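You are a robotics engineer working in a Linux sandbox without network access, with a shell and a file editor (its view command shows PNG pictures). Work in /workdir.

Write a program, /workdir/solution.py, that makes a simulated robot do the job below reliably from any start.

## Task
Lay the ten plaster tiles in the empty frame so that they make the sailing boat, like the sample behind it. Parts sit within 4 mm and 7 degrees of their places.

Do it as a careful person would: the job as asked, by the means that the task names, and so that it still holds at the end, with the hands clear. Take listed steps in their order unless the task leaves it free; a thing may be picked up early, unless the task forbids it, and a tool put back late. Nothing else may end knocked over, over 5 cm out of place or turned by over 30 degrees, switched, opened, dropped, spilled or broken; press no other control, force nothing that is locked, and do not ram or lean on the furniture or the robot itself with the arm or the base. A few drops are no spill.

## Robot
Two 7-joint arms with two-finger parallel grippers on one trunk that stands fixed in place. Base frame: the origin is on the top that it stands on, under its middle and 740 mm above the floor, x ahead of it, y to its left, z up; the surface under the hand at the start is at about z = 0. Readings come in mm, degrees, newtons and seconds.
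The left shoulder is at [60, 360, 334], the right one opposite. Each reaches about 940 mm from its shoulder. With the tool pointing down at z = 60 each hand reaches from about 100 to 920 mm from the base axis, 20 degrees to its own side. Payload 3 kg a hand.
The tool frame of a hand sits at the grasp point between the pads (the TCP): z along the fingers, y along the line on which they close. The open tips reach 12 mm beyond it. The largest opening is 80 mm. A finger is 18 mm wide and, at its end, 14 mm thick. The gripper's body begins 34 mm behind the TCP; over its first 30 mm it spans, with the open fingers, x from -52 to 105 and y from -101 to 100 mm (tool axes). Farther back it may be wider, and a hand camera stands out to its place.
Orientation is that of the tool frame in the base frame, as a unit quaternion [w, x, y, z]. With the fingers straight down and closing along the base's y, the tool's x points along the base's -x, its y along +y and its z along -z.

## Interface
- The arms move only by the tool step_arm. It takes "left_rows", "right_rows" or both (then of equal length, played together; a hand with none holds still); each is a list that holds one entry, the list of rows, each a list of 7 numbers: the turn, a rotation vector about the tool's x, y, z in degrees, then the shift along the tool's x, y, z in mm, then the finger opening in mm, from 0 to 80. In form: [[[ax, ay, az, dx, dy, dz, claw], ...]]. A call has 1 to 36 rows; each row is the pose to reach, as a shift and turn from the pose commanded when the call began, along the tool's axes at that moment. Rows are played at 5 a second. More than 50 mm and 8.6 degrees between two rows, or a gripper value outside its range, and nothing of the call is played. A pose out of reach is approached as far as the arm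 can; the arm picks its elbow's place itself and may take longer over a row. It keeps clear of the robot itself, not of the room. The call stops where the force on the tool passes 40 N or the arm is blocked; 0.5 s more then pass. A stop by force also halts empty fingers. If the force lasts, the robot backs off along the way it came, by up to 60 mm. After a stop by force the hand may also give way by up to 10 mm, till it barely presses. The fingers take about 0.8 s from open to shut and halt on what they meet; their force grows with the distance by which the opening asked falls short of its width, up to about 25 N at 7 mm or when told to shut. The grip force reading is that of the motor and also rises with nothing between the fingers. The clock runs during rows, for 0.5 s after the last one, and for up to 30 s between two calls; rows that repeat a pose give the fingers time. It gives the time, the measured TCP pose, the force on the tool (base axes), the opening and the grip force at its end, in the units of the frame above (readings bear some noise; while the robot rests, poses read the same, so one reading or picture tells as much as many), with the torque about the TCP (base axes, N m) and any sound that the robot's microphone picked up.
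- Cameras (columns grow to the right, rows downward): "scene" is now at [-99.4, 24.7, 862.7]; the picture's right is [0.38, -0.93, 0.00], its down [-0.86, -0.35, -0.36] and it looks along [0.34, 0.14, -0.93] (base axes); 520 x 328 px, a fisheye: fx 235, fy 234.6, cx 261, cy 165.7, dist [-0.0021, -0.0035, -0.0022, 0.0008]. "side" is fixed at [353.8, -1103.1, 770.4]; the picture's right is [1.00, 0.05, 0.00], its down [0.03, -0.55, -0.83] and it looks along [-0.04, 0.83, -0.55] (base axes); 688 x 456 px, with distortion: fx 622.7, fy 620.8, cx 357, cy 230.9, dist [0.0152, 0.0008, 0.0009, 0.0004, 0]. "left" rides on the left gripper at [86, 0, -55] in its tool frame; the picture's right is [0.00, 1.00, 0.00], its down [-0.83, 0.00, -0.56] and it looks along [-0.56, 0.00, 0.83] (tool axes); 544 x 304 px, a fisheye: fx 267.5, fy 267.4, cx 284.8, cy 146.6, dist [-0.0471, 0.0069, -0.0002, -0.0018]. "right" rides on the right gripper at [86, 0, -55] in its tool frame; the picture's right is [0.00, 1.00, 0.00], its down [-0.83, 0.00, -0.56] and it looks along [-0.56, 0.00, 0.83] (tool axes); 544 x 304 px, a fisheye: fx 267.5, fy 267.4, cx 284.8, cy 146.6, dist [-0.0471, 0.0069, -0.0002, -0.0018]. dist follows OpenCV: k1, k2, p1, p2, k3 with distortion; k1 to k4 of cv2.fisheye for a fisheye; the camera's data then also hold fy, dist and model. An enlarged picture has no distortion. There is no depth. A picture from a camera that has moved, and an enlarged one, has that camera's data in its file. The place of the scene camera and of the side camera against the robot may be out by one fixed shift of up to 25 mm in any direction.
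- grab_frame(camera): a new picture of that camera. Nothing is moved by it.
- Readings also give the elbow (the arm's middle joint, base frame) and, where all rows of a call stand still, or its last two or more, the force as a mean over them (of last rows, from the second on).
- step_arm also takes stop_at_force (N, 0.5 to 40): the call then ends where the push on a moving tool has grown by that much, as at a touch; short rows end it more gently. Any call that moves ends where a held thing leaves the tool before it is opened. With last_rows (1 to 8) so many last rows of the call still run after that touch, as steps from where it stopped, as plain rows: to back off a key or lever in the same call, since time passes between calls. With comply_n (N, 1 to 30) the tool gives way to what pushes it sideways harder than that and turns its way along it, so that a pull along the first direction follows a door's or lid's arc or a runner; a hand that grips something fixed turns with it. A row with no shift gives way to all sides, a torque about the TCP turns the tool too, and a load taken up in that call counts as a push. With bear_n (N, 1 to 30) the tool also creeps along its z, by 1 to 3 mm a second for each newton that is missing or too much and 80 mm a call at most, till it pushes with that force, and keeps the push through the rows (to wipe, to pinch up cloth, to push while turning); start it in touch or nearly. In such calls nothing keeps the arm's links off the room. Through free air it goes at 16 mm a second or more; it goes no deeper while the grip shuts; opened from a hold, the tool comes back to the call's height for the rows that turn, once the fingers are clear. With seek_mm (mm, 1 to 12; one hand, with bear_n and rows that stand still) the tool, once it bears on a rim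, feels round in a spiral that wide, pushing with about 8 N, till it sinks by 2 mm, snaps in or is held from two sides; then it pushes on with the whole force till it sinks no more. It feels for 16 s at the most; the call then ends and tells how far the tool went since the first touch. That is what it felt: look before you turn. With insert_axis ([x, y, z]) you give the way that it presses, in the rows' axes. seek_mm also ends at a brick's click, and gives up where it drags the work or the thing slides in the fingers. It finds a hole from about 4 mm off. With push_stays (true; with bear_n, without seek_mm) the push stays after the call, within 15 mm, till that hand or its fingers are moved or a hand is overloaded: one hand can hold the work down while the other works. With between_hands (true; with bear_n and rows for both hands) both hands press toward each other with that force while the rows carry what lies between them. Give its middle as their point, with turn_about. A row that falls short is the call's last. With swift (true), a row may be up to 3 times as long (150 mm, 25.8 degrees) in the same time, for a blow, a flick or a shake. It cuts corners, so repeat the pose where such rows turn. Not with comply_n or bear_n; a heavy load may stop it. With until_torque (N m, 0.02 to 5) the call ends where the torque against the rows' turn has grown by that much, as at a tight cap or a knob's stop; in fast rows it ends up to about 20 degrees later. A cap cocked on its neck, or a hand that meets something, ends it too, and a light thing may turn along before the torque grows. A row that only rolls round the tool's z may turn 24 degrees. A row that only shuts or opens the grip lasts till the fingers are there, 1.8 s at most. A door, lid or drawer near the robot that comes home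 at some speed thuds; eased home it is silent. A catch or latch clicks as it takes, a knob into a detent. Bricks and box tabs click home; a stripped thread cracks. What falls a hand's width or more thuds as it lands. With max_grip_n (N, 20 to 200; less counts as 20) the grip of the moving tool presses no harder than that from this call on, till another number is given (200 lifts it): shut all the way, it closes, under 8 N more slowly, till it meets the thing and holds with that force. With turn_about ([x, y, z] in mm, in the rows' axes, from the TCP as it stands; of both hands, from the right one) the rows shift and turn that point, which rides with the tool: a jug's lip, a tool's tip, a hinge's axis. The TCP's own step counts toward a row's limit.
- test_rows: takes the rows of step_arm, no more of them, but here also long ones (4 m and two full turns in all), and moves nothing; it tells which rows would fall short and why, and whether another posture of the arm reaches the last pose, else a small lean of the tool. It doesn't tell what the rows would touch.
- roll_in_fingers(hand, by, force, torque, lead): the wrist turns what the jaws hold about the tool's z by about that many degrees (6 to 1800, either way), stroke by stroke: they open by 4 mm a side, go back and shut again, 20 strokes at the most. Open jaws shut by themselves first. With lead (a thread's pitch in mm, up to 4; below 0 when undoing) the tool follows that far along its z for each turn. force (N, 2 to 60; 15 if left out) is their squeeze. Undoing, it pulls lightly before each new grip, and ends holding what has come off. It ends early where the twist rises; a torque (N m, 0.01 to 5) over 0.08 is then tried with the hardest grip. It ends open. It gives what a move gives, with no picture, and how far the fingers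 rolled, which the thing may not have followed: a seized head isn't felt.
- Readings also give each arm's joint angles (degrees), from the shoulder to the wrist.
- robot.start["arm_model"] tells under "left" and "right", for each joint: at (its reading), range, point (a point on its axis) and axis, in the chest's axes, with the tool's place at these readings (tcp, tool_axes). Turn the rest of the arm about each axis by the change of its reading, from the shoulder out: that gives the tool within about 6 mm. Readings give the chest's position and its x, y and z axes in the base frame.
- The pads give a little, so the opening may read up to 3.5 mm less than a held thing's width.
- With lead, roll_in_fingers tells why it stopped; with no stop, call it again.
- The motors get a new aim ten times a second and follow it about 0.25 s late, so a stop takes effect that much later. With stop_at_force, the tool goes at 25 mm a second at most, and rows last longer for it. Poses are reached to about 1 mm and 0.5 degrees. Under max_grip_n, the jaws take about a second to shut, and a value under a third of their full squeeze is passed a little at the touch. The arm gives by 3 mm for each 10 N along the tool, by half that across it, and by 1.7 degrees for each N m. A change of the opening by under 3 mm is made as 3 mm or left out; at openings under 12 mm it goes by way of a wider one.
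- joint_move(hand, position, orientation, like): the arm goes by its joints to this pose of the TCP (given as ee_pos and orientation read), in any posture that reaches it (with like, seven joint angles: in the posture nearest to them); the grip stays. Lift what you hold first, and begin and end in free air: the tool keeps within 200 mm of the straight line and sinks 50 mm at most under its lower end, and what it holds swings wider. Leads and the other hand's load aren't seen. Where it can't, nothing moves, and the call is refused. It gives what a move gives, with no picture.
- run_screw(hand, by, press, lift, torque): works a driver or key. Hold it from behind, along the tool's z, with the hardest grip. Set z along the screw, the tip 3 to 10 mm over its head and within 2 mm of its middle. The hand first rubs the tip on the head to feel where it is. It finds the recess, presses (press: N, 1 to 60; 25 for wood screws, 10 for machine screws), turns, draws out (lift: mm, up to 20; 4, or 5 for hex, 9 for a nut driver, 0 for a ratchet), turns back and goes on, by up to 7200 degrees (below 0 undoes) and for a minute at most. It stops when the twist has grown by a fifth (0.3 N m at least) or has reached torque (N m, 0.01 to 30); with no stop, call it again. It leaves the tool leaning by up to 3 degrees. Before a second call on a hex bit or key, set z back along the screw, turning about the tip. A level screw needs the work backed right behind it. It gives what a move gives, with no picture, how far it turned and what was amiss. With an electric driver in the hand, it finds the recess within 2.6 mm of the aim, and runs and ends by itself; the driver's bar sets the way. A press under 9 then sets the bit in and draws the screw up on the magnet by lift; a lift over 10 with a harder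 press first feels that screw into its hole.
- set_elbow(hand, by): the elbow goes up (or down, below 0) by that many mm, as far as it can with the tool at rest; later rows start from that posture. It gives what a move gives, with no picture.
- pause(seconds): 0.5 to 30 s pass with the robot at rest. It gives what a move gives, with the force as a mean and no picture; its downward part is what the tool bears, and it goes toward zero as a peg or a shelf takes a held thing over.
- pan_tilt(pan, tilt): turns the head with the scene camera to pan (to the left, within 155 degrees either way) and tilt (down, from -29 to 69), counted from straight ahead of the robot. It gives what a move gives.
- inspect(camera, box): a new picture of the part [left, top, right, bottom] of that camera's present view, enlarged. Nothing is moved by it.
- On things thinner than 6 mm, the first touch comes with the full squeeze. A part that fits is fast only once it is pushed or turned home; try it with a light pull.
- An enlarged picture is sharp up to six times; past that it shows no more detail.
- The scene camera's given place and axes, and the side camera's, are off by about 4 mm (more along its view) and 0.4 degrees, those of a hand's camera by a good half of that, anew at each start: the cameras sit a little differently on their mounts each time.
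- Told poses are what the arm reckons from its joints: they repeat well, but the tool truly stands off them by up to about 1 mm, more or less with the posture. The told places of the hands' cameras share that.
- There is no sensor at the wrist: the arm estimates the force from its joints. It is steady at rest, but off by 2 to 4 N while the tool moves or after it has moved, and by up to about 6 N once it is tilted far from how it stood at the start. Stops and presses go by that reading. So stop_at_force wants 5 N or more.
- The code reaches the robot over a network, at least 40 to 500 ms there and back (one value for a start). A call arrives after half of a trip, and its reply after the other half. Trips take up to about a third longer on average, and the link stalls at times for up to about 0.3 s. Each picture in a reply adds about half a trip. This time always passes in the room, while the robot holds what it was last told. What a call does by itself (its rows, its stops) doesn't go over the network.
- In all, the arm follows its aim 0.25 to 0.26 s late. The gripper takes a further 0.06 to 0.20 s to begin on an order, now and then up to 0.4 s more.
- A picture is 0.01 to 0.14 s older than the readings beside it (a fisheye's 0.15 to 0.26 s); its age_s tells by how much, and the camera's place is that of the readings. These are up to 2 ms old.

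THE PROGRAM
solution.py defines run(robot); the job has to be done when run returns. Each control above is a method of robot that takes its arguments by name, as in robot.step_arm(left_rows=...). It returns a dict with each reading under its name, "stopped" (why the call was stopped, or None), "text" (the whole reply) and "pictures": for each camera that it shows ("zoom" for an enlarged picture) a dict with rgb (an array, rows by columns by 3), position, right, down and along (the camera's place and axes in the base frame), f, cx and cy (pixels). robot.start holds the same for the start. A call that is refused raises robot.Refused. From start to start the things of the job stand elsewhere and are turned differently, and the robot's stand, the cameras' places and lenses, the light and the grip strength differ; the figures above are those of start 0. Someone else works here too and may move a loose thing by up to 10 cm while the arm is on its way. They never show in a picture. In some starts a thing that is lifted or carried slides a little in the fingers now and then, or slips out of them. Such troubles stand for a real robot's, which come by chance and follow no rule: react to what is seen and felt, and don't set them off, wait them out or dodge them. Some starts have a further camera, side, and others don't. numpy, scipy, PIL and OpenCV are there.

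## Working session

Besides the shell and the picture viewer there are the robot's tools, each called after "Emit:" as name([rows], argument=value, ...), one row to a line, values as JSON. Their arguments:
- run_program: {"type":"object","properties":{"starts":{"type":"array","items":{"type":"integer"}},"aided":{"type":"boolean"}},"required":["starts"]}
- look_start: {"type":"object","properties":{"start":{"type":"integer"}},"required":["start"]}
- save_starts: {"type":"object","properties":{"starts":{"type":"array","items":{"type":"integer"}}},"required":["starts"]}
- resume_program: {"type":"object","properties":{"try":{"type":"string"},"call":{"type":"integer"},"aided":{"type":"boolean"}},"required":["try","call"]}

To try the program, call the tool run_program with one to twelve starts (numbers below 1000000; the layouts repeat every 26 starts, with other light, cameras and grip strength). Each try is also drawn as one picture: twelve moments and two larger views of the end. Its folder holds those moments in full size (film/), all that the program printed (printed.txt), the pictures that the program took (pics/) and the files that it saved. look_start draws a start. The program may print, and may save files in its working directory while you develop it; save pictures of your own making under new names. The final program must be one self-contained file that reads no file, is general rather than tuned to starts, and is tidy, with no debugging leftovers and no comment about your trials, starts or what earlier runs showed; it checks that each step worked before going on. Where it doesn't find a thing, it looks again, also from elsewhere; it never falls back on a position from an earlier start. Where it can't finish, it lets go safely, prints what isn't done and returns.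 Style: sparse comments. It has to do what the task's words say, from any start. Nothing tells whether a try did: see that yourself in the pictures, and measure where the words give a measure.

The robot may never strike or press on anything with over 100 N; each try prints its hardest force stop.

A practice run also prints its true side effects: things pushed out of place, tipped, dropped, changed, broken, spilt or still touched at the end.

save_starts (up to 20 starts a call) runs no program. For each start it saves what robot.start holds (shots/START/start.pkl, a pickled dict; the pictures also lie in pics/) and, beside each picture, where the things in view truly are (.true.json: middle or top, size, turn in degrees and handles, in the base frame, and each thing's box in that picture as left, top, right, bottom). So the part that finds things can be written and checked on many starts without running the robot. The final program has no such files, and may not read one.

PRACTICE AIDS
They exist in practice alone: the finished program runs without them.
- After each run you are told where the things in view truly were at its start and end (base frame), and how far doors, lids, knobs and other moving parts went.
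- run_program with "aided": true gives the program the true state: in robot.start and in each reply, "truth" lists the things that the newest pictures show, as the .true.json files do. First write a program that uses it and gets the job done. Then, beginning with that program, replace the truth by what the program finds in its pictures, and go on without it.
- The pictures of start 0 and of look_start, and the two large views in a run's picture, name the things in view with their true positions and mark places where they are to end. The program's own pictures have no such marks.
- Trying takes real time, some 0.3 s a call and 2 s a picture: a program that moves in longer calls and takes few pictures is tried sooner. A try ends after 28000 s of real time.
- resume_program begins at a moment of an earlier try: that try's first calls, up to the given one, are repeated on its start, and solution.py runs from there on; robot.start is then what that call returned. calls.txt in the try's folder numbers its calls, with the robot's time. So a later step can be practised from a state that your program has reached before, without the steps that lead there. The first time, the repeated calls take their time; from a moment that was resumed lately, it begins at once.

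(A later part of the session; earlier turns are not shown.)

```bash
cd /workdir; ls; cat build.sh; wc -l src/*.py dev/tail.py; cat dev/tail.py; grep -n "note(" src/*.py | wc -l
```

```text
ba.py
build.sh
cases.pkl
col1.py
dev
e1.py
e10.py
e2.py
e3.py
e4.py
e5.py
e6.py
e7.py
e8.py
e9.py
ed.py
exp1.py
exp2.py
exp3.py
exp4.py
lg.sh
looks.pkl
mont.py
o0.txt
o1
o1.txt
o2
o2.txt
part.py
pics
pv.py
replay.pkl
runs
shots
sol_dev.py
solution.py
src
src_bak_024
src_bak_028
start0
t1.py
t10.py
t11.py
t12.py
t13.py
t14.py
t15.py
t16.py
t17.py
t18.py
t19.py
t2.py
t20.py
t21.py
t22.py
t23.py
t24.py
t25.py
t26.py
t27.py
t28.py
t29.py
t3.py
t30.py
t31.py
t32.py
t33.py
t34.py
t35.py
t36.py
t37.py
t4.py
t40.py
t41.py
t5.py
t6.py
t7.py
t8.py
t9.py
tab.py
v.png
v2.png
cd /workdir; cat src/p*.py dev/tail.py > solution.py; python -c "import ast;ast.parse(open('solution.py').read())" && wc -l solution.py
  263 src/p0_parts.py
  332 src/p1_vision.py
  278 src/p2_plan.py
  156 src/p3_arms.py
  300 src/p4_survey.py
  382 src/p5_job.py
   41 dev/tail.py
 1752 total


import time as _time, traceback as _tb
np.set_printoptions(precision=2, suppress=True, linewidth=220)
_log = None
_state = {'n': 0, 'pics': 0, 't': 0}
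def note(*a):
    global _log
    if _log is None: _log = open('log.txt', 'w')
    print(f"[{_state['n']} p{_state['pics']} {_state['t']:.0f}s]", *[round(float(v), 2) if isinstance(v, (float, np.floating)) else v for v in a], file=_log, flush=True)
class _Spy:
    def __init__(s, r): s._r = r; s.start = r.start; s.Refused = r.Refused
    def __getattr__(s, name):
        def call(**k):
            _state['n'] += 1
            try: r = getattr(s._r, name)(**k)
            except s.Refused as e:
                note('REFUSED', name, e); raise
            _state['pics'] += len(r.get('pictures') or {}); _state['t'] = r.get('time', _state['t'])
            if r.get('stopped'): note('STOPPED', name, r['stopped'][:110])
            if 'sound' in r or 'thud' in r['text']: note('SOUND', r.get('sound'), r['text'][-200:])
            if name == 'joint_move':
                d = np.abs(np.array(r[k['hand'] + '_joint angles']) - k['like']).max()
                if d > 15: note('posture off', np.array(r[k['hand'] + '_joint angles']), np.array(k['like']))
            return r
        return call
import pickle as _pk
_fits = []
_fit = fit
def fit(views, thing, T0, spread, reaches=(3, 1.5, 0.8), blind=(), pinch=None, feet=True):
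    r = _fit(views, thing, T0, spread, reaches, blind, pinch, feet)
    if views[0].eye[2] < 400:
        _fits.append(dict(n=_state['n'], views=[(v.told, v.T, v.f, v.centre) for v in views], vb=[list(v.blind) for v in views], thing=TILES.index(thing) if thing in TILES else -1,
                          T0=T0, spread=spread, reaches=reaches, blind=list(blind), aloft=pinch is not None, pinch=pinch, feet=feet, out=r))
    return r
_run = run
def run(robot):
    try: _run(_Spy(robot))
    except Exception:
        note(_tb.format_exc()); print(_tb.format_exc()[-200:])
    _pk.dump(_fits, open('fits.pkl', 'wb'))
20
```

```bash
cd /workdir; cat src/p0_parts.py src/p1_vision.py
```

```text
"""Lay the ten tiles of the sailing-boat mosaic in the empty frame (mm, degrees, base frame)."""
from collections import Counter
from functools import lru_cache
from itertools import cycle, product

import cv2
import numpy as np
from scipy.ndimage import gaussian_filter1d
from scipy.optimize import least_squares
from scipy.sparse import csr_matrix
from scipy.sparse.csgraph import dijkstra
from scipy.spatial.distance import cdist
from scipy.spatial.transform import Rotation


# ---------------------------------------------------------------- poses and polygons

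def rot(axis, deg):
    a = np.radians(np.asarray(deg, float))
    R = np.zeros(a.shape + (3, 3))
    i, j = (axis + 1) % 3, (axis + 2) % 3
    R[..., axis, axis] = 1
    R[..., i, i] = R[..., j, j] = np.cos(a)
    R[..., j, i] = np.sin(a)
    R[..., i, j] = -np.sin(a)
    return R


def pose(p=(0, 0, 0), R=np.eye(3)):
    T = np.eye(4)
    T[:3, :3], T[:3, 3] = R, p
    return T


def flat(x, y, yaw, z=0.0):
    return pose((x, y, z), rot(2, yaw))


def twist(v):
    return pose(v[:3], Rotation.from_rotvec(v[3:], degrees=True).as_matrix())


def untwist(T):
    return np.r_[T[:3, 3], Rotation.from_matrix(T[:3, :3]).as_rotvec(degrees=True)]


def offset(A, B):
    """Distance and angle between two poses."""
    v = untwist(np.linalg.inv(A) @ B)
    return np.linalg.norm(v[:3]), np.linalg.norm(v[3:])


def carry(T, P):
    return np.asarray(P, float) @ T[:3, :3].T + T[:3, 3]


def level(T, z=0.0):
    return flat(*T[:2, 3], yaw_of(T), z)


def raised(T, dz):
    return pose((0, 0, dz)) @ T


def yaw_of(T):
    return np.degrees(np.arctan2(T[1, 0], T[0, 0]))


def tilt_of(T):
    return np.degrees(np.arccos(min(1.0, abs(T[2, 2]))))


def wrap(deg):
    return (np.asarray(deg) + 180) % 360 - 180


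def unit(v):
    return v / np.maximum(np.linalg.norm(v, axis=-1, keepdims=True), 1e-9)


def at_height(xy, z):
    return np.c_[xy, np.full(len(xy), float(z))]


def rect(half_x, half_y):
    return np.array([(-1, -1), (1, -1), (1, 1), (-1, 1)]) * np.array([half_x, half_y], float)


def normals(poly):
    return unit(np.roll(poly, -1, 0) - poly)[:, ::-1] * (1, -1)


def grown(poly, by):
    n = normals(poly)
    m = np.roll(n, 1, 0)
    return poly + by * (n + m) / (1 + (n * m).sum(1))[:, None]


def hull(points):
    return cv2.convexHull(np.float32(points))[:, 0].astype(float)


def outside(poly, xy):
    """How far points lie outside a convex polygon (below zero inside)."""
    n = normals(poly)
    return (np.asarray(xy)[..., :2] @ n.T - (n * poly).sum(1)).max(-1)


def gap_between(a, b, shift=(0, 0)):
    """Clearance of two convex polygons (below zero where they overlap), the first one shifted."""
    n = np.vstack([normals(b), -normals(a)])
    return ((a @ n.T).min(0) - (b @ n.T).max(0) + np.asarray(shift) @ n.T).max(-1)


def outline_at(T, poly):
    return carry(T, at_height(poly, 0))[:, :2]


def along_outline(poly, step, trim):
    """Points spread along the sides, with the sides' outward normals."""
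    points, outs = [], []
    for a, b, n in zip(poly, np.roll(poly, -1, 0), normals(poly)):
        length = np.linalg.norm(b - a)
        t = np.linspace(trim, length - trim, max(2, int((length - 2 * trim) / step) + 1)) / length
        points.append(a + t[:, None] * (b - a))
        outs.append(np.tile(n, (len(t), 1)))
    return np.vstack(points), np.vstack(outs)


def grid(poly, step):
    lo, hi = poly.min(0), poly.max(0)
    return np.array(list(product(np.arange(lo[0], hi[0], step), np.arange(lo[1], hi[1], step))))


# A solid is a convex prism: pose, outline, and its two ends along z. ACROSS lays that z along x.
ACROSS = pose(R=np.eye(3)[:, [1, 2, 0]])


def distance_to(solid, P):
    T, poly, low, high = solid
    local = (P - T[:3, 3]) @ T[:3, :3]
    a, b = outside(poly, local), np.maximum(low - local[..., 2], local[..., 2] - high)
    return np.where((a > 0) & (b > 0), np.hypot(a, b), np.maximum(a, b))


# ---------------------------------------------------------------- the parts

SLAB, RELIEF, JOINT = 14.0, 24.0, 1.06
CHAMFER, FOOT = 0.65, 0.6
FLOOR, RIM = 14.0, 24.0
FRAME_OUT, FRAME_IN = rect(101, 80), rect(84.6, 63.6)
CLOUD = np.array([(-19.6, -2.3), (-18.2, -7.7), (-12.5, -10.3), (13.5, -10.3), (17.8, -7.5), (19.6, -2.8),
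                  (15.7, 3.5), (7.8, 7.7), (-2.3, 10.3), (-9.3, 8.8), (-18.3, 1.5)])
FISH = np.array([(17.7, 0), (16.4, 2.9), (4.8, 8.3), (0.2, 7.9), (-8.8, 3.1), (-17.3, 7), (-17.3, -7),
                 (-8.8, -3.1), (0.2, -7.9), (4.8, -8.3), (16.4, -2.9)])
HEART = np.array([(0, -11), (10.8, 1), (11.6, 6), (8.7, 10), (4, 10.8), (0, 8.3), (-4, 10.8), (-8.7, 10),
                  (-11.6, 6), (-10.8, 1)])
SHELL = np.array([(-1.3, -8.4), (1.3, -8.4), (9, 0.5), (8.6, 3.8), (3.8, 8.7), (-3.8, 8.7), (-8.6, 3.8), (-9, 0.5)])
CABIN = np.array([(-20.5, 0), (-18.5, -5.2), (-13, -7.5), (13, -7.5), (18.5, -5.2), (20.5, 0), (18.5, 5.2),
                  (13, 7.5), (-13, 7.5), (-18.5, 5.2)])


def rosette(corners, outer, inner):
    a = np.radians(90 + np.arange(2 * corners) * 180 / corners)
    return np.c_[np.cos(a), np.sin(a)] * np.tile([outer, inner], corners)[:, None]


class Tile:
    """A slab with a relief on top; its origin is under the middle of the relief."""
    taper = 0.6

    def __init__(self, name, colour, cell, relief_colour, relief, middle):
        self.name, self.colour, self.relief_colour = name, colour, relief_colour
        self.colours = colour, relief_colour
        self.outline = grown(np.array(cell, float), -JOINT / 2) - middle
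        self.relief, self.knob = relief, hull(relief)
        self.home = pose((*middle, FLOOR))
        self.size = np.linalg.norm(self.outline, axis=1).max()
        self.rims = [(self.outline, SLAB)]

        inner = grid(self.outline, 5.0)
        self.face = inner[(outside(self.outline, inner) < -1.5) & (outside(self.knob, inner) > 2)]
        self.top = np.array([p for p in grid(relief, 3.0) if cv2.pointPolygonTest(np.float32(relief), tuple(p), True) > 1.2])
        self.edge, self.out = along_outline(self.outline, 5, 2)
        self.middle = np.r_[inner[outside(self.outline, inner) < 0].mean(0), SLAB / 2]
        sides = [rot(0, 90) @ rot(2, 180 + np.degrees(np.arctan2(x, y))) for x, y in normals(self.outline)]
        self.rests = [pose(R=R) @ pose(-self.middle) for R in (np.eye(3), rot(0, 180), *sides)]

    def marks(self, lean):
        """Points that must (or must not) show a colour to an eye that is lean aside for each mm up."""
        z = np.where(self.out @ lean > 0, 1, SLAB)
        face = np.vstack([self.face, self.edge - 1.5 * self.out])
        face = face[(outside(self.knob, face + 5 * lean) > 1) & (outside(self.knob, face + 10 * lean) > 1)]
        foot = np.c_[self.edge - 1.5 * self.out, z][z < SLAB]
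        return [(np.vstack([at_height(face, SLAB), foot]), self.colour, True),
                (at_height(self.top, RELIEF), self.relief_colour.replace('white', 'pale'), True),
                (np.c_[self.edge + 2.5 * self.out, z], self.colour, False)]

    def settled(self, T, z):
        """A measured pose laid level on a ground at height z, or None if it does not lie there."""
        heights = carry(T, at_height(self.outline, SLAB))[:, 2] - SLAB - z
        if -3.5 < heights.min() and heights.max() < 4.5:
            return level(T @ pose((0, 0, SLAB)), z)

    def corners(self, T):
        return [carry(T, np.vstack([at_height(poly, low), at_height(poly, high)])) for _, poly, low, high in self.solids(T)]

    def solids(self, T):
        return [(T, self.outline, 0, SLAB), (T, self.knob, SLAB, RELIEF)]


def boat():
    def sea(x):
        return x, -35 + x * 3 / 84

    def deck(x):
        return x, -7.65 + x * 2.5 / 84

    top, fold = (8, 63), (-24, 26.85)
    return [
        Tile('orange-fish sea tile', 'navy', [sea(-84), (-84, -63), (-14, -63), sea(4)], 'orange', FISH * 0.89, (-44.1, -49.2)),
        Tile('white-fish sea tile', 'navy', [sea(4), (-14, -63), (84, -63), sea(84)], 'white', FISH, (39.6, -48.6)),
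        Tile('shell wave tile', 'green', [deck(-84), sea(-84), sea(-36), deck(-56)], 'white', SHELL, (-64.8, -24.3)),
        Tile('star wave tile', 'green', [deck(58), sea(36), sea(84), deck(84)], 'peach', rosette(5, 10.2, 5.9), (65.1, -20.6)),
        Tile('hull tile', 'red', [deck(-56), sea(-36), sea(36), deck(58)], 'white', CABIN, (0.5, -20.4)),
        Tile('small-cloud sky tile', 'sky', [(-84, 31), deck(-84), deck(-56), fold], 'white', CLOUD * 0.787, (-61.4, 12.8)),
        Tile('large-cloud sky tile', 'sky', [(-84, 63), (-84, 31), fold, top], 'white', CLOUD, (-44.7, 48.0)),
        Tile('sun sky tile', 'sky', [top, deck(58), deck(84), (84, 63)], 'yellow', rosette(8, 13.9, 13.9), (56.5, 34.1)),
        Tile('heart sail tile', 'white', [top, deck(-56), deck(8)], 'red', HEART, (-11.2, 11.5)),
        Tile('flower sail tile', 'yellow', [top, deck(8), deck(58)], 'white', rosette(6, 10.1, 8.2), (25.2, 10.3))]


TILES = boat()


class Frame:
    size, taper = 129.0, 0.0
    rims = [(FRAME_OUT, RIM), (FRAME_IN[::-1], RIM)]
    on = np.vstack([along_outline(grown(FRAME_IN, by), step, 0)[0] for by, step in ((2.5, 20), (8, 10), (13.5, 20))])
    beside = along_outline(grown(FRAME_OUT, 4), 12, 0)

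    @staticmethod
    def marks(lean):
        xy, out = Frame.beside
        return [(at_height(Frame.on, RIM), 'wood', True), (np.c_[xy, np.where(out @ lean > 0, 0, RIM)], 'wood', False)]


class Sample:
    size = 100.0
    plaque = pose((0, -6, 105), rot(0, 60))
    profile = np.array([(-68, 0), (66, 0), (66, 15), (38, 175), (16, 186), (-9, 175), (-68, 74)], float)

    @staticmethod
    def marks(_):
        return [(np.vstack([carry(Sample.plaque @ tile.home, at_height(tile.face[::2], SLAB))
                            for tile in TILES if tile.colour == colour]), colour, True)
                for colour in ('sky', 'navy', 'red', 'yellow', 'green')]

    @staticmethod
    def solid(T):
        return T @ ACROSS, Sample.profile, -101, 101




# ---------------------------------------------------------------- pictures

class View:
    """One picture with its camera; fix corrects the camera's told pose, and blind holds what is in its way."""

    def __init__(self, picture, fix=np.eye(4), blind=()):
        self.rgb, self.blind = np.float32(picture['rgb']), list(blind)
        u, _, w = np.linalg.svd(np.array([picture[k] for k in ('right', 'down', 'along')], float).T)
        self.told = pose(picture['position'], u @ w)
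        self.T = self.told @ fix
        self.f = np.array([picture['f'], picture.get('fy', picture['f'])])
        self.centre = np.array([picture['cx'], picture['cy']])
        self.model, self.k = picture.get('model'), picture.get('dist')

    @property
    def eye(self):
        return self.T[:3, 3]

    def move(self, T):
        self.T, self.blind = T @ self.T, [(T @ at, *shape) for at, *shape in self.blind]

    def project(self, P):
        X = (np.asarray(P, float) - self.eye) @ self.T[:3, :3]
        xy, z, k = X[..., :2], X[..., 2:], self.k
        if self.model == 'fisheye':
            r = np.maximum(np.linalg.norm(xy, axis=-1, keepdims=True), 1e-9)
            a = np.minimum(np.arctan2(r, z), 1.45)
            xy = xy / r * a * (1 + k[0] * a ** 2 + k[1] * a ** 4 + k[2] * a ** 6 + k[3] * a ** 8)
        else:
            xy = xy / np.maximum(z, 1e-3)
            if k is not None:
                r2 = (xy ** 2).sum(-1, keepdims=True)
                xy = xy * (1 + k[0] * r2 + k[1] * r2 ** 2)
        return self.centre + self.f * xy

    def shows(self, P, border=2):
        uv = self.project(P)
        return ((uv > border) & (uv < np.array(self.rgb.shape[1::-1]) - 1 - border)).all(-1)

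    def colours(self, P):
        uv = np.float32(self.project(P))
        return cv2.remap(self.rgb, uv[..., 0], uv[..., 1], cv2.INTER_LINEAR, borderMode=cv2.BORDER_REPLICATE)


def hidden(eye, P, solids):
    """Which points have one of the convex prisms between them and the eye."""
    out = np.zeros(len(P), bool)
    for T, poly, low, high in solids:
        back = np.linalg.inv(T)
        a, b, side = carry(back, eye), carry(back, P), normals(poly)
        n = np.vstack([at_height(side, 0), (0, 0, 1), (0, 0, -1)])
        room = np.r_[(side * poly).sum(1), high, -low] - n @ a
        rate = (b - a) @ n.T
        rate[np.abs(rate) < 1e-9] = 1e-9
        t = room / rate
        enter, leave = np.where(rate < 0, t, 0).max(1), np.where(rate > 0, t, 1).min(1)
        out |= (enter < leave) & (enter < 0.995)
    return out


# Colours against the table top: red less green, blue less green, their spread, log brightness, its spread.
PALETTE = {'table': (0, 0, 0.045, -0.05, 0.3), 'wood': (0.2, -0.07, 0.075, -0.4, 0.3),
           'dark wood': (0.27, -0.22, 0.07, -0.7, 0.3),
           'white': (-0.06, 0.09, 0.06, 0.3, 0.3), 'peach': (0.22, -0.11, 0.08, 0.1, 0.3),
           'red': (0.64, 0.06, 0.16, -0.4, 0.5), 'navy': (-0.28, 0.66, 0.15, -0.5, 0.45),
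           'sky': (-0.26, 0.35, 0.1, 0, 0.4), 'green': (-0.55, 0.17, 0.15, -0.4, 0.5),
           'yellow': (0.19, -0.58, 0.14, -0.1, 0.4), 'orange': (0.44, -0.4, 0.12, -0.1, 0.4)}
GLARE = {'navy': (-0.16, 0.42, 0.06, -0.25, 0.2), 'orange': (0.34, -0.21, 0.06, 0, 0.2)}


def tint(rgb, ground):
    c = (rgb + 2) / (ground + 2)
    mean = c.mean(-1)
    return (c[..., 0] - c[..., 1]) / mean, (c[..., 2] - c[..., 1]) / mean, np.log(mean)


def classify(rgb, ground):
    u, v, light = tint(rgb, ground)

    def odds_of(a, b, s, c, t):
        return np.exp(-((u - a) ** 2 + (v - b) ** 2) / (2 * s * s) - (light - c) ** 2 / (2 * t * t))

    odds = {name: odds_of(*colour) for name, colour in PALETTE.items()}
    for name, colour in GLARE.items():
        odds[name] += odds_of(*colour)
    total = sum(odds.values()) + 0.01
    # In shade, white looks like the table and peach like wood.
    odds['wood'] += odds.pop('dark wood')
    odds['pale'] = odds['white'] + 0.5 * odds['table'] + 0.2 * odds['wood']
    odds['white'] += 0.2 * odds['table']
    odds['peach'] += 0.5 * odds['wood']
    return {name: np.float32(p / total) for name, p in odds.items()}


class Chart:
    """A view laid flat on the plane of the slab tops, with each colour's likelihood."""

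    def __init__(self, view, low, high, cell, blind=(), height=SLAB):
        self.view, self.low, self.cell, self.height = view, np.array(low, float), cell, height
        x, y = np.meshgrid(*(np.arange(a, b, cell) for a, b in zip(low, high)), indexing='ij')
        P = np.dstack([x, y, np.full_like(x, height)])
        self.rgb = cv2.GaussianBlur(view.colours(P), (0, 0), 0.7)
        self.seen, blind = view.shows(P), [*blind, *view.blind]
        if blind:
            coarse = P[::3, ::3]
            shade = hidden(view.eye, coarse.reshape(-1, 3), blind).reshape(coarse.shape[:2])
            self.seen &= ~np.kron(shade, np.ones((3, 3), bool))[:len(x), :x.shape[1]]
        self.ground = self.table_colour()
        self.maps = {name: p * self.seen for name, p in classify(self.rgb, self.ground).items()}

    def table_colour(self):
        small, seen = self.rgb[::4, ::4], self.seen[::4, ::4]
        if seen.sum() < 20:
            return np.full_like(self.rgb, 128)
        u, v, light = tint(small, np.ones(3))
        beige = seen & (u > -0.05) & (u < 0.3) & (v < 0.02) & (v > -0.4) & (light > np.median(light[seen]) - 0.35)
        usual = ground = np.median(small[beige if beige.sum() > 20 else seen], 0)
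        for _ in range(2):
            u, v, light = tint(small, ground)
            w = np.float32(seen * np.exp(-(u * u + v * v) / (2 * 0.045 ** 2) - light ** 2 / (2 * 0.4 ** 2)))[..., None]
            total = cv2.GaussianBlur(np.dstack([small * w, w]), (0, 0), 7 / self.cell)
            ground = (total[..., :3] + 0.01 * usual) / (total[..., 3:] + 0.01)
        return cv2.resize(np.float32(ground), self.rgb.shape[1::-1])

    def cells(self, P):
        eye = self.view.eye
        xy = eye[:2] + (P[..., :2] - eye[:2]) * (eye[2] - self.height) / (eye[2] - P[..., 2:])
        ij = np.rint((xy - self.low) / self.cell).astype(int)
        return tuple(np.clip(ij[..., k], 0, self.seen.shape[k] - 1) for k in (0, 1))

    def place(self, i, j, z):
        eye = self.view.eye
        return eye[:2] + (self.low + self.cell * np.array([i, j]) - eye[:2]) * (eye[2] - z) / (eye[2] - self.height)

    def agreement(self, thing, poses):
        """How well the colours bear out each of some poses that lie close together."""
        eye, score = carry(np.linalg.inv(poses[len(poses) // 2]), self.view.eye), 1.0
        for points, colour, wanted in thing.marks(eye[:2] / max(10, eye[2] - SLAB)):
            ij = self.cells(points @ np.swapaxes(poses[:, :3, :3], 1, 2) + poses[:, None, :3, 3])
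            share = self.maps[colour][ij].sum(-1) / np.maximum(self.seen[ij].sum(-1), 0.6 * max(1, len(points)))
            score = score * (share if wanted else (1 - share) ** 2)
        return score

    def scores(self, thing, xy, z, yaws, reach, step):
        """For each turn, the best match on a grid of places: score, xy, yaw."""
        shifts = np.arange(-reach, reach + 0.01, step)
        places = np.array(list(product(shifts, shifts))) + xy
        for yaw in yaws:
            poses = np.tile(flat(0, 0, yaw, z), (len(places), 1, 1))
            poses[:, :2, 3] = places
            score = self.agreement(thing, poses)
            yield score.max(), places[score.argmax()], yaw

    def match(self, thing, xy, yaw=0.0, reach=9, swing=180, z=0.0):
        """The best few poses by colour, each with its score."""
        step, turn = max(3.0, reach / 6), min(10, 600 / thing.size)
        rough = self.scores(thing, xy, z, yaw + np.arange(-swing, swing + 0.01, turn), reach, step)
        rough, found = sorted(rough, key=lambda m: -m[0]), []
        for score, xy, yaw in rough:
            if len(found) < 3 and score > 0.6 * rough[0][0] and all(abs(wrap(yaw - yaw_of(T))) > 25 for _, T in found):
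                fine = self.scores(thing, xy, z, yaw + np.linspace(-turn, turn, 7), step, step / 3)
                score, xy, yaw = max(fine, key=lambda m: m[0])
                found.append((score, flat(*xy, yaw, z)))
        return found

    def cover(self, tile, T):
        """How well the shape of a tile, however it is turned, covers the patch of its colours."""
        shapes = [np.column_stack(self.cells(P)) for P in tile.corners(T)]
        low, high = np.maximum(np.vstack(shapes).min(0) - 12, 0), np.vstack(shapes).max(0) + 12
        seen, slab, relief = (a[low[0]:high[0], low[1]:high[1]]
                              for a in (self.seen, self.maps[tile.colour], self.maps[tile.relief_colour]))
        paint = np.zeros(seen.shape, np.uint8)
        for k in (0, 1) if carry(np.linalg.inv(T), self.view.eye)[2] > SLAB else (1, 0):
            cv2.fillConvexPoly(paint, cv2.convexHull(np.int32(shapes[k] - low)[:, ::-1].copy()), k + 1)
        hit, missed = slab[paint == 1].sum() + relief[paint == 2].sum(), (slab[paint == 0] - 0.25).clip(0).sum()
        return hit / (max(seen[paint > 0].sum(), 0.6 * (paint > 0).sum()) + missed)

    def blur(self, colour, mm):
        return cv2.GaussianBlur(self.maps[colour], (0, 0), mm / self.cell)

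    def peaks(self, heat, count, apart, floor):
        for _ in range(count):
            i, j = np.unravel_index(heat.argmax(), heat.shape)
            if heat[i, j] < floor:
                return
            cv2.circle(heat, (int(j), int(i)), int(apart / self.cell), 0, -1)
            yield i, j

    def tile_guesses(self, tile, z=0.0):
        heat = self.blur(tile.relief_colour, 4) * self.blur(tile.colour, 11) * (1 - self.blur('table', 4))
        return [m for i, j in self.peaks(heat, 4, 22, 0.02) for m in self.match(tile, self.place(i, j, z + RELIEF), z=z)]

    def frame_guesses(self):
        a = np.hypot(*np.ogrid[-110:110:self.cell, -110:110:self.cell])
        ring = np.float32((a > 64) & (a < 110))
        heat = cv2.filter2D(self.maps['wood'], -1, ring / ring.sum(), borderType=cv2.BORDER_CONSTANT)
        return [m for i, j in self.peaks(heat, 3, 70, 0.1) for m in self.match(Frame, self.place(i, j, RIM), 0, 24, 90)]

    def sample_guesses(self):
        heat = (self.blur('sky', 40) * self.blur('navy', 50) * self.blur('red', 35) * self.blur('yellow', 35)) ** 0.25
        return [m for i, j in self.peaks(heat, 3, 90, 0.01) for m in self.match(Sample, self.place(i, j, 115), -90, 48, 60)]


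def edge_rays(view, thing, T, reach, blind, aloft, feet=True):
    """Where the picture shows the thing's edges: model points, their directions, and the rays to what is seen."""
    found, eye = [], carry(np.linalg.inv(T), view.eye)
    for poly, z in thing.rims:
        xy, out = along_outline(poly, max(1.5 if aloft else 2.5, thing.size / 25), 3 if aloft else 4.5)
        lean = ((eye[:2] - xy) * out).sum(1) / (eye[2] - z)
        X, N = at_height(xy, z - CHAMFER), at_height(out, 0)
        X[lean < -1] += CHAMFER * ((0, 0, 1) - N[lean < -1])
        found.append((X, N, lean, lean > 0.03))
        if feet and len(found) == 1:
            near = lean > 0.03
            found.append((at_height(xy[near] - thing.taper * out[near], FOOT), N[near], lean[near], np.zeros(near.sum(), bool)))
    X, N, lean, facing = (np.concatenate(part) for part in zip(*found))
    P, out, run = carry(T, X), N @ T[:3, :3].T, np.cross((0, 0, 1), N) @ T[:3, :3].T
    uv = view.project(P)
    along, across = view.project(P + run) - uv, view.project(P + out) - uv
    scale = np.abs(along[:, 0] * across[:, 1] - along[:, 1] * across[:, 0]) / np.maximum(np.linalg.norm(along, axis=1), 1e-6)
    keep = view.shows(P, 5) & (scale > 0.3)
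    for side in (-1, 1):
        keep &= ~hidden(view.eye, P + side * (0.6 + reach / 2) * out, blind)
    # A side face that is only a few pixels wide blurs into the edge.
    keep &= ~facing | (lean * 11 * scale > 3) & (lean > 0.27 * aloft)
    if feet and not aloft and isinstance(thing, Tile):
        keep &= (lean <= 0.03) | (lean > 0.27)
    if keep.sum() < 4:
        return None
    X, N, P, out, run, scale, facing = (a[keep] for a in (X, N, P, out, run, scale, facing))

    step = np.maximum(0.5 / scale, max(reach / 40, 0.1 * aloft))
    k = np.arange(-48, 49)
    line = P[:, None] + (step[:, None] * k)[..., None] * out[:, None]
    profile = np.mean([view.colours(line + t * run[:, None]) for t in np.linspace(-1.2, 1.2, 7)], 0)
    light = profile.mean(-1) + 8
    falls = -gaussian_filter1d(np.log(light), 1.7, axis=1, order=1)
    hue = np.linalg.norm(gaussian_filter1d(profile / light[..., None], 1.7, axis=1, order=1), axis=-1)
    # In the hand's shade a top may be darker than the side; the step then lies above the chamfer.
    power = np.where(facing[:, None], np.abs(falls) if aloft else falls, np.hypot(hue, 0.3 * falls))
    span = np.maximum(reach / step, 4)[:, None] + (facing * aloft * 2 * CHAMFER / step)[:, None]
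    peak = (power >= np.roll(power, 1, 1)) & (power > np.roll(power, -1, 1)) & (np.abs(k) <= span)
    rank = np.where(peak, power * np.exp(-0.5 * (k / span) ** 2), 0)
    if isinstance(thing, Tile) and not aloft:
        rank[falls < 0] *= 0.4  # Beyond a dark joint, the light rises again at the neighbour.
    i, rows = np.clip(rank.argmax(1), 1, len(k) - 2), np.arange(len(P))
    a, b, c = (power[rows, i + d] for d in (-1, 0, 1))
    good = (rank.max(1) > 0) & (b > 0.004)
    offset = (k[i] + np.clip(0.5 * (a - c) / np.minimum(a - 2 * b + c, -1e-9), -1, 1)) * step
    X = X + (facing & (falls[rows, i] < 0))[:, None] * CHAMFER * ((0, 0, 1) - N)
    rays = unit(P + offset[:, None] * out - view.eye)
    noise = np.hypot(0.15 if aloft else 0.1, 0.25 / scale)
    return X, np.cross((0, 0, 1), N), rays, np.tile(view.eye, (len(X), 1)), noise, good


def fit(views, thing, T0, spread, reaches=(3, 1.5, 0.8), blind=(), pinch=None, feet=True):
    """Pose from the edges, near T0 by the given spreads: pose, share of edges that agree, its uncertainty.

    For a thing in the fingers, pinch tells where on it they are; the spreads then count from there.
    """
    x, spread, aloft = np.zeros(6), np.array(spread, float), pinch is not None
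    share, doubt, axes = 0.0, spread, pinch if aloft else np.eye(4)

    def placed(x):
        return T0 @ axes @ twist(x) @ np.linalg.inv(axes)

    for reach in reaches:
        T = placed(x)
        own = [(T, thing.knob, SLAB, RELIEF)] if isinstance(thing, Tile) else []
        parts = [edge_rays(view, thing, T, reach, [*blind, *own, *view.blind], aloft, feet) for view in views]
        parts = [part for part in parts if part]
        if not parts:
            return T0, 0.0, spread
        X, D, rays, eyes, noise, good = (np.concatenate(part) for part in zip(*parts))

        def misses(x):
            T = placed(x)
            sight = carry(T, X) - eyes
            return (unit(np.cross(sight, D @ T[:3, :3].T)) * rays).sum(1) * np.linalg.norm(sight, axis=1)

        for width in (1.0, 0.6, 0.35, 0.25):
            r = misses(x)
            J = np.stack([(misses(x + 1e-3 * e) - r) / 1e-3 for e in np.eye(6)], 1)
            w = good / (1 + (r / np.maximum(width * reach, noise)) ** 2) ** 2 / (3 * noise) ** 2
            H = J.T @ (J * w[:, None]) + np.diag(spread ** -2)
            x -= np.linalg.solve(H, J.T @ (w * r) + x / spread ** 2)
        share = np.mean(good & (np.abs(misses(x)) < 2.2 * noise))
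        doubt = np.sqrt(np.diag(np.linalg.inv(H)))
    return placed(x), share, doubt


def best_fit(views, thing, guesses, spread, reaches, blind=(), feet=True):
    """The guess whose colours and edges agree best with the pictures: quality, pose."""
    best = 0.0, None
    for score, T in sorted(guesses, key=lambda m: -m[0])[:6]:
        if score ** 0.5 > best[0]:
            T, share, _ = fit(views, thing, T, spread, reaches, blind, feet=feet)
            best = max(best, (score ** 0.5 * share, T), key=lambda m: m[0])
    return best


def tumble(charts, tile, T):
    """Raise and tip a guess until its colours fit the views from all sides: score, pose."""
    random, score = np.random.default_rng(0), 0.0
    for size in np.geomspace(1, 0.08, 14):
        poses = np.array([T] + [T @ twist(v) for v in random.normal(size=(200, 6)) * size * (5, 5, 6, 12, 12, 10)])
        scores = np.prod([chart.agreement(tile, poses) for chart in charts], 0) * (poses[:, 2, 3] > -2)
        score, T = scores.max() ** (1 / len(charts)), poses[scores.argmax()]
    return score, T


def any_way_up(charts, tile, xy):
    """The pose near a place whose shape fits the views from all sides best: score, pose."""
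    P = np.vstack([at_height(grid(rect(120, 120), 4) + xy, z) for z in range(8, 56, 6)])
    heat = np.prod([0.03 + sum((chart.blur(colour, 5)[chart.cells(P)] - 0.2).clip(0) for colour in tile.colours)
                    for chart in charts], 0)
    near = np.linalg.norm(P - P[heat.argmax()], axis=1) < 1.6 * tile.size
    middle, random = np.average(P[near], 0, heat[near] ** 2), np.random.default_rng(0)

    def rated(T):
        T = raised(T, max(0, -np.vstack(tile.corners(T))[:, 2].min()))
        return np.mean([chart.cover(tile, T) for chart in charts]), T

    found = [rated(flat(*middle[:2], yaw, middle[2]) @ rest) for yaw, rest in product(range(0, 360, 15), tile.rests)]
    for count, sizes in ((80, (1, 0.5, 30)), (20, (0.7, 0.3, 80)), (5, (0.4, 0.1, 250))):
        found = sorted(found, key=lambda m: -m[0])[:count]
        for k, size in product(range(len(found)), np.geomspace(*sizes)):
            change = twist(random.normal(size=6) * size * (4, 4, 4, 9, 9, 9))
            found[k] = max(found[k], rated(found[k][1] @ pose(tile.middle) @ change @ pose(-tile.middle)), key=lambda m: m[0])
    return max(found, key=lambda m: m[0])
```

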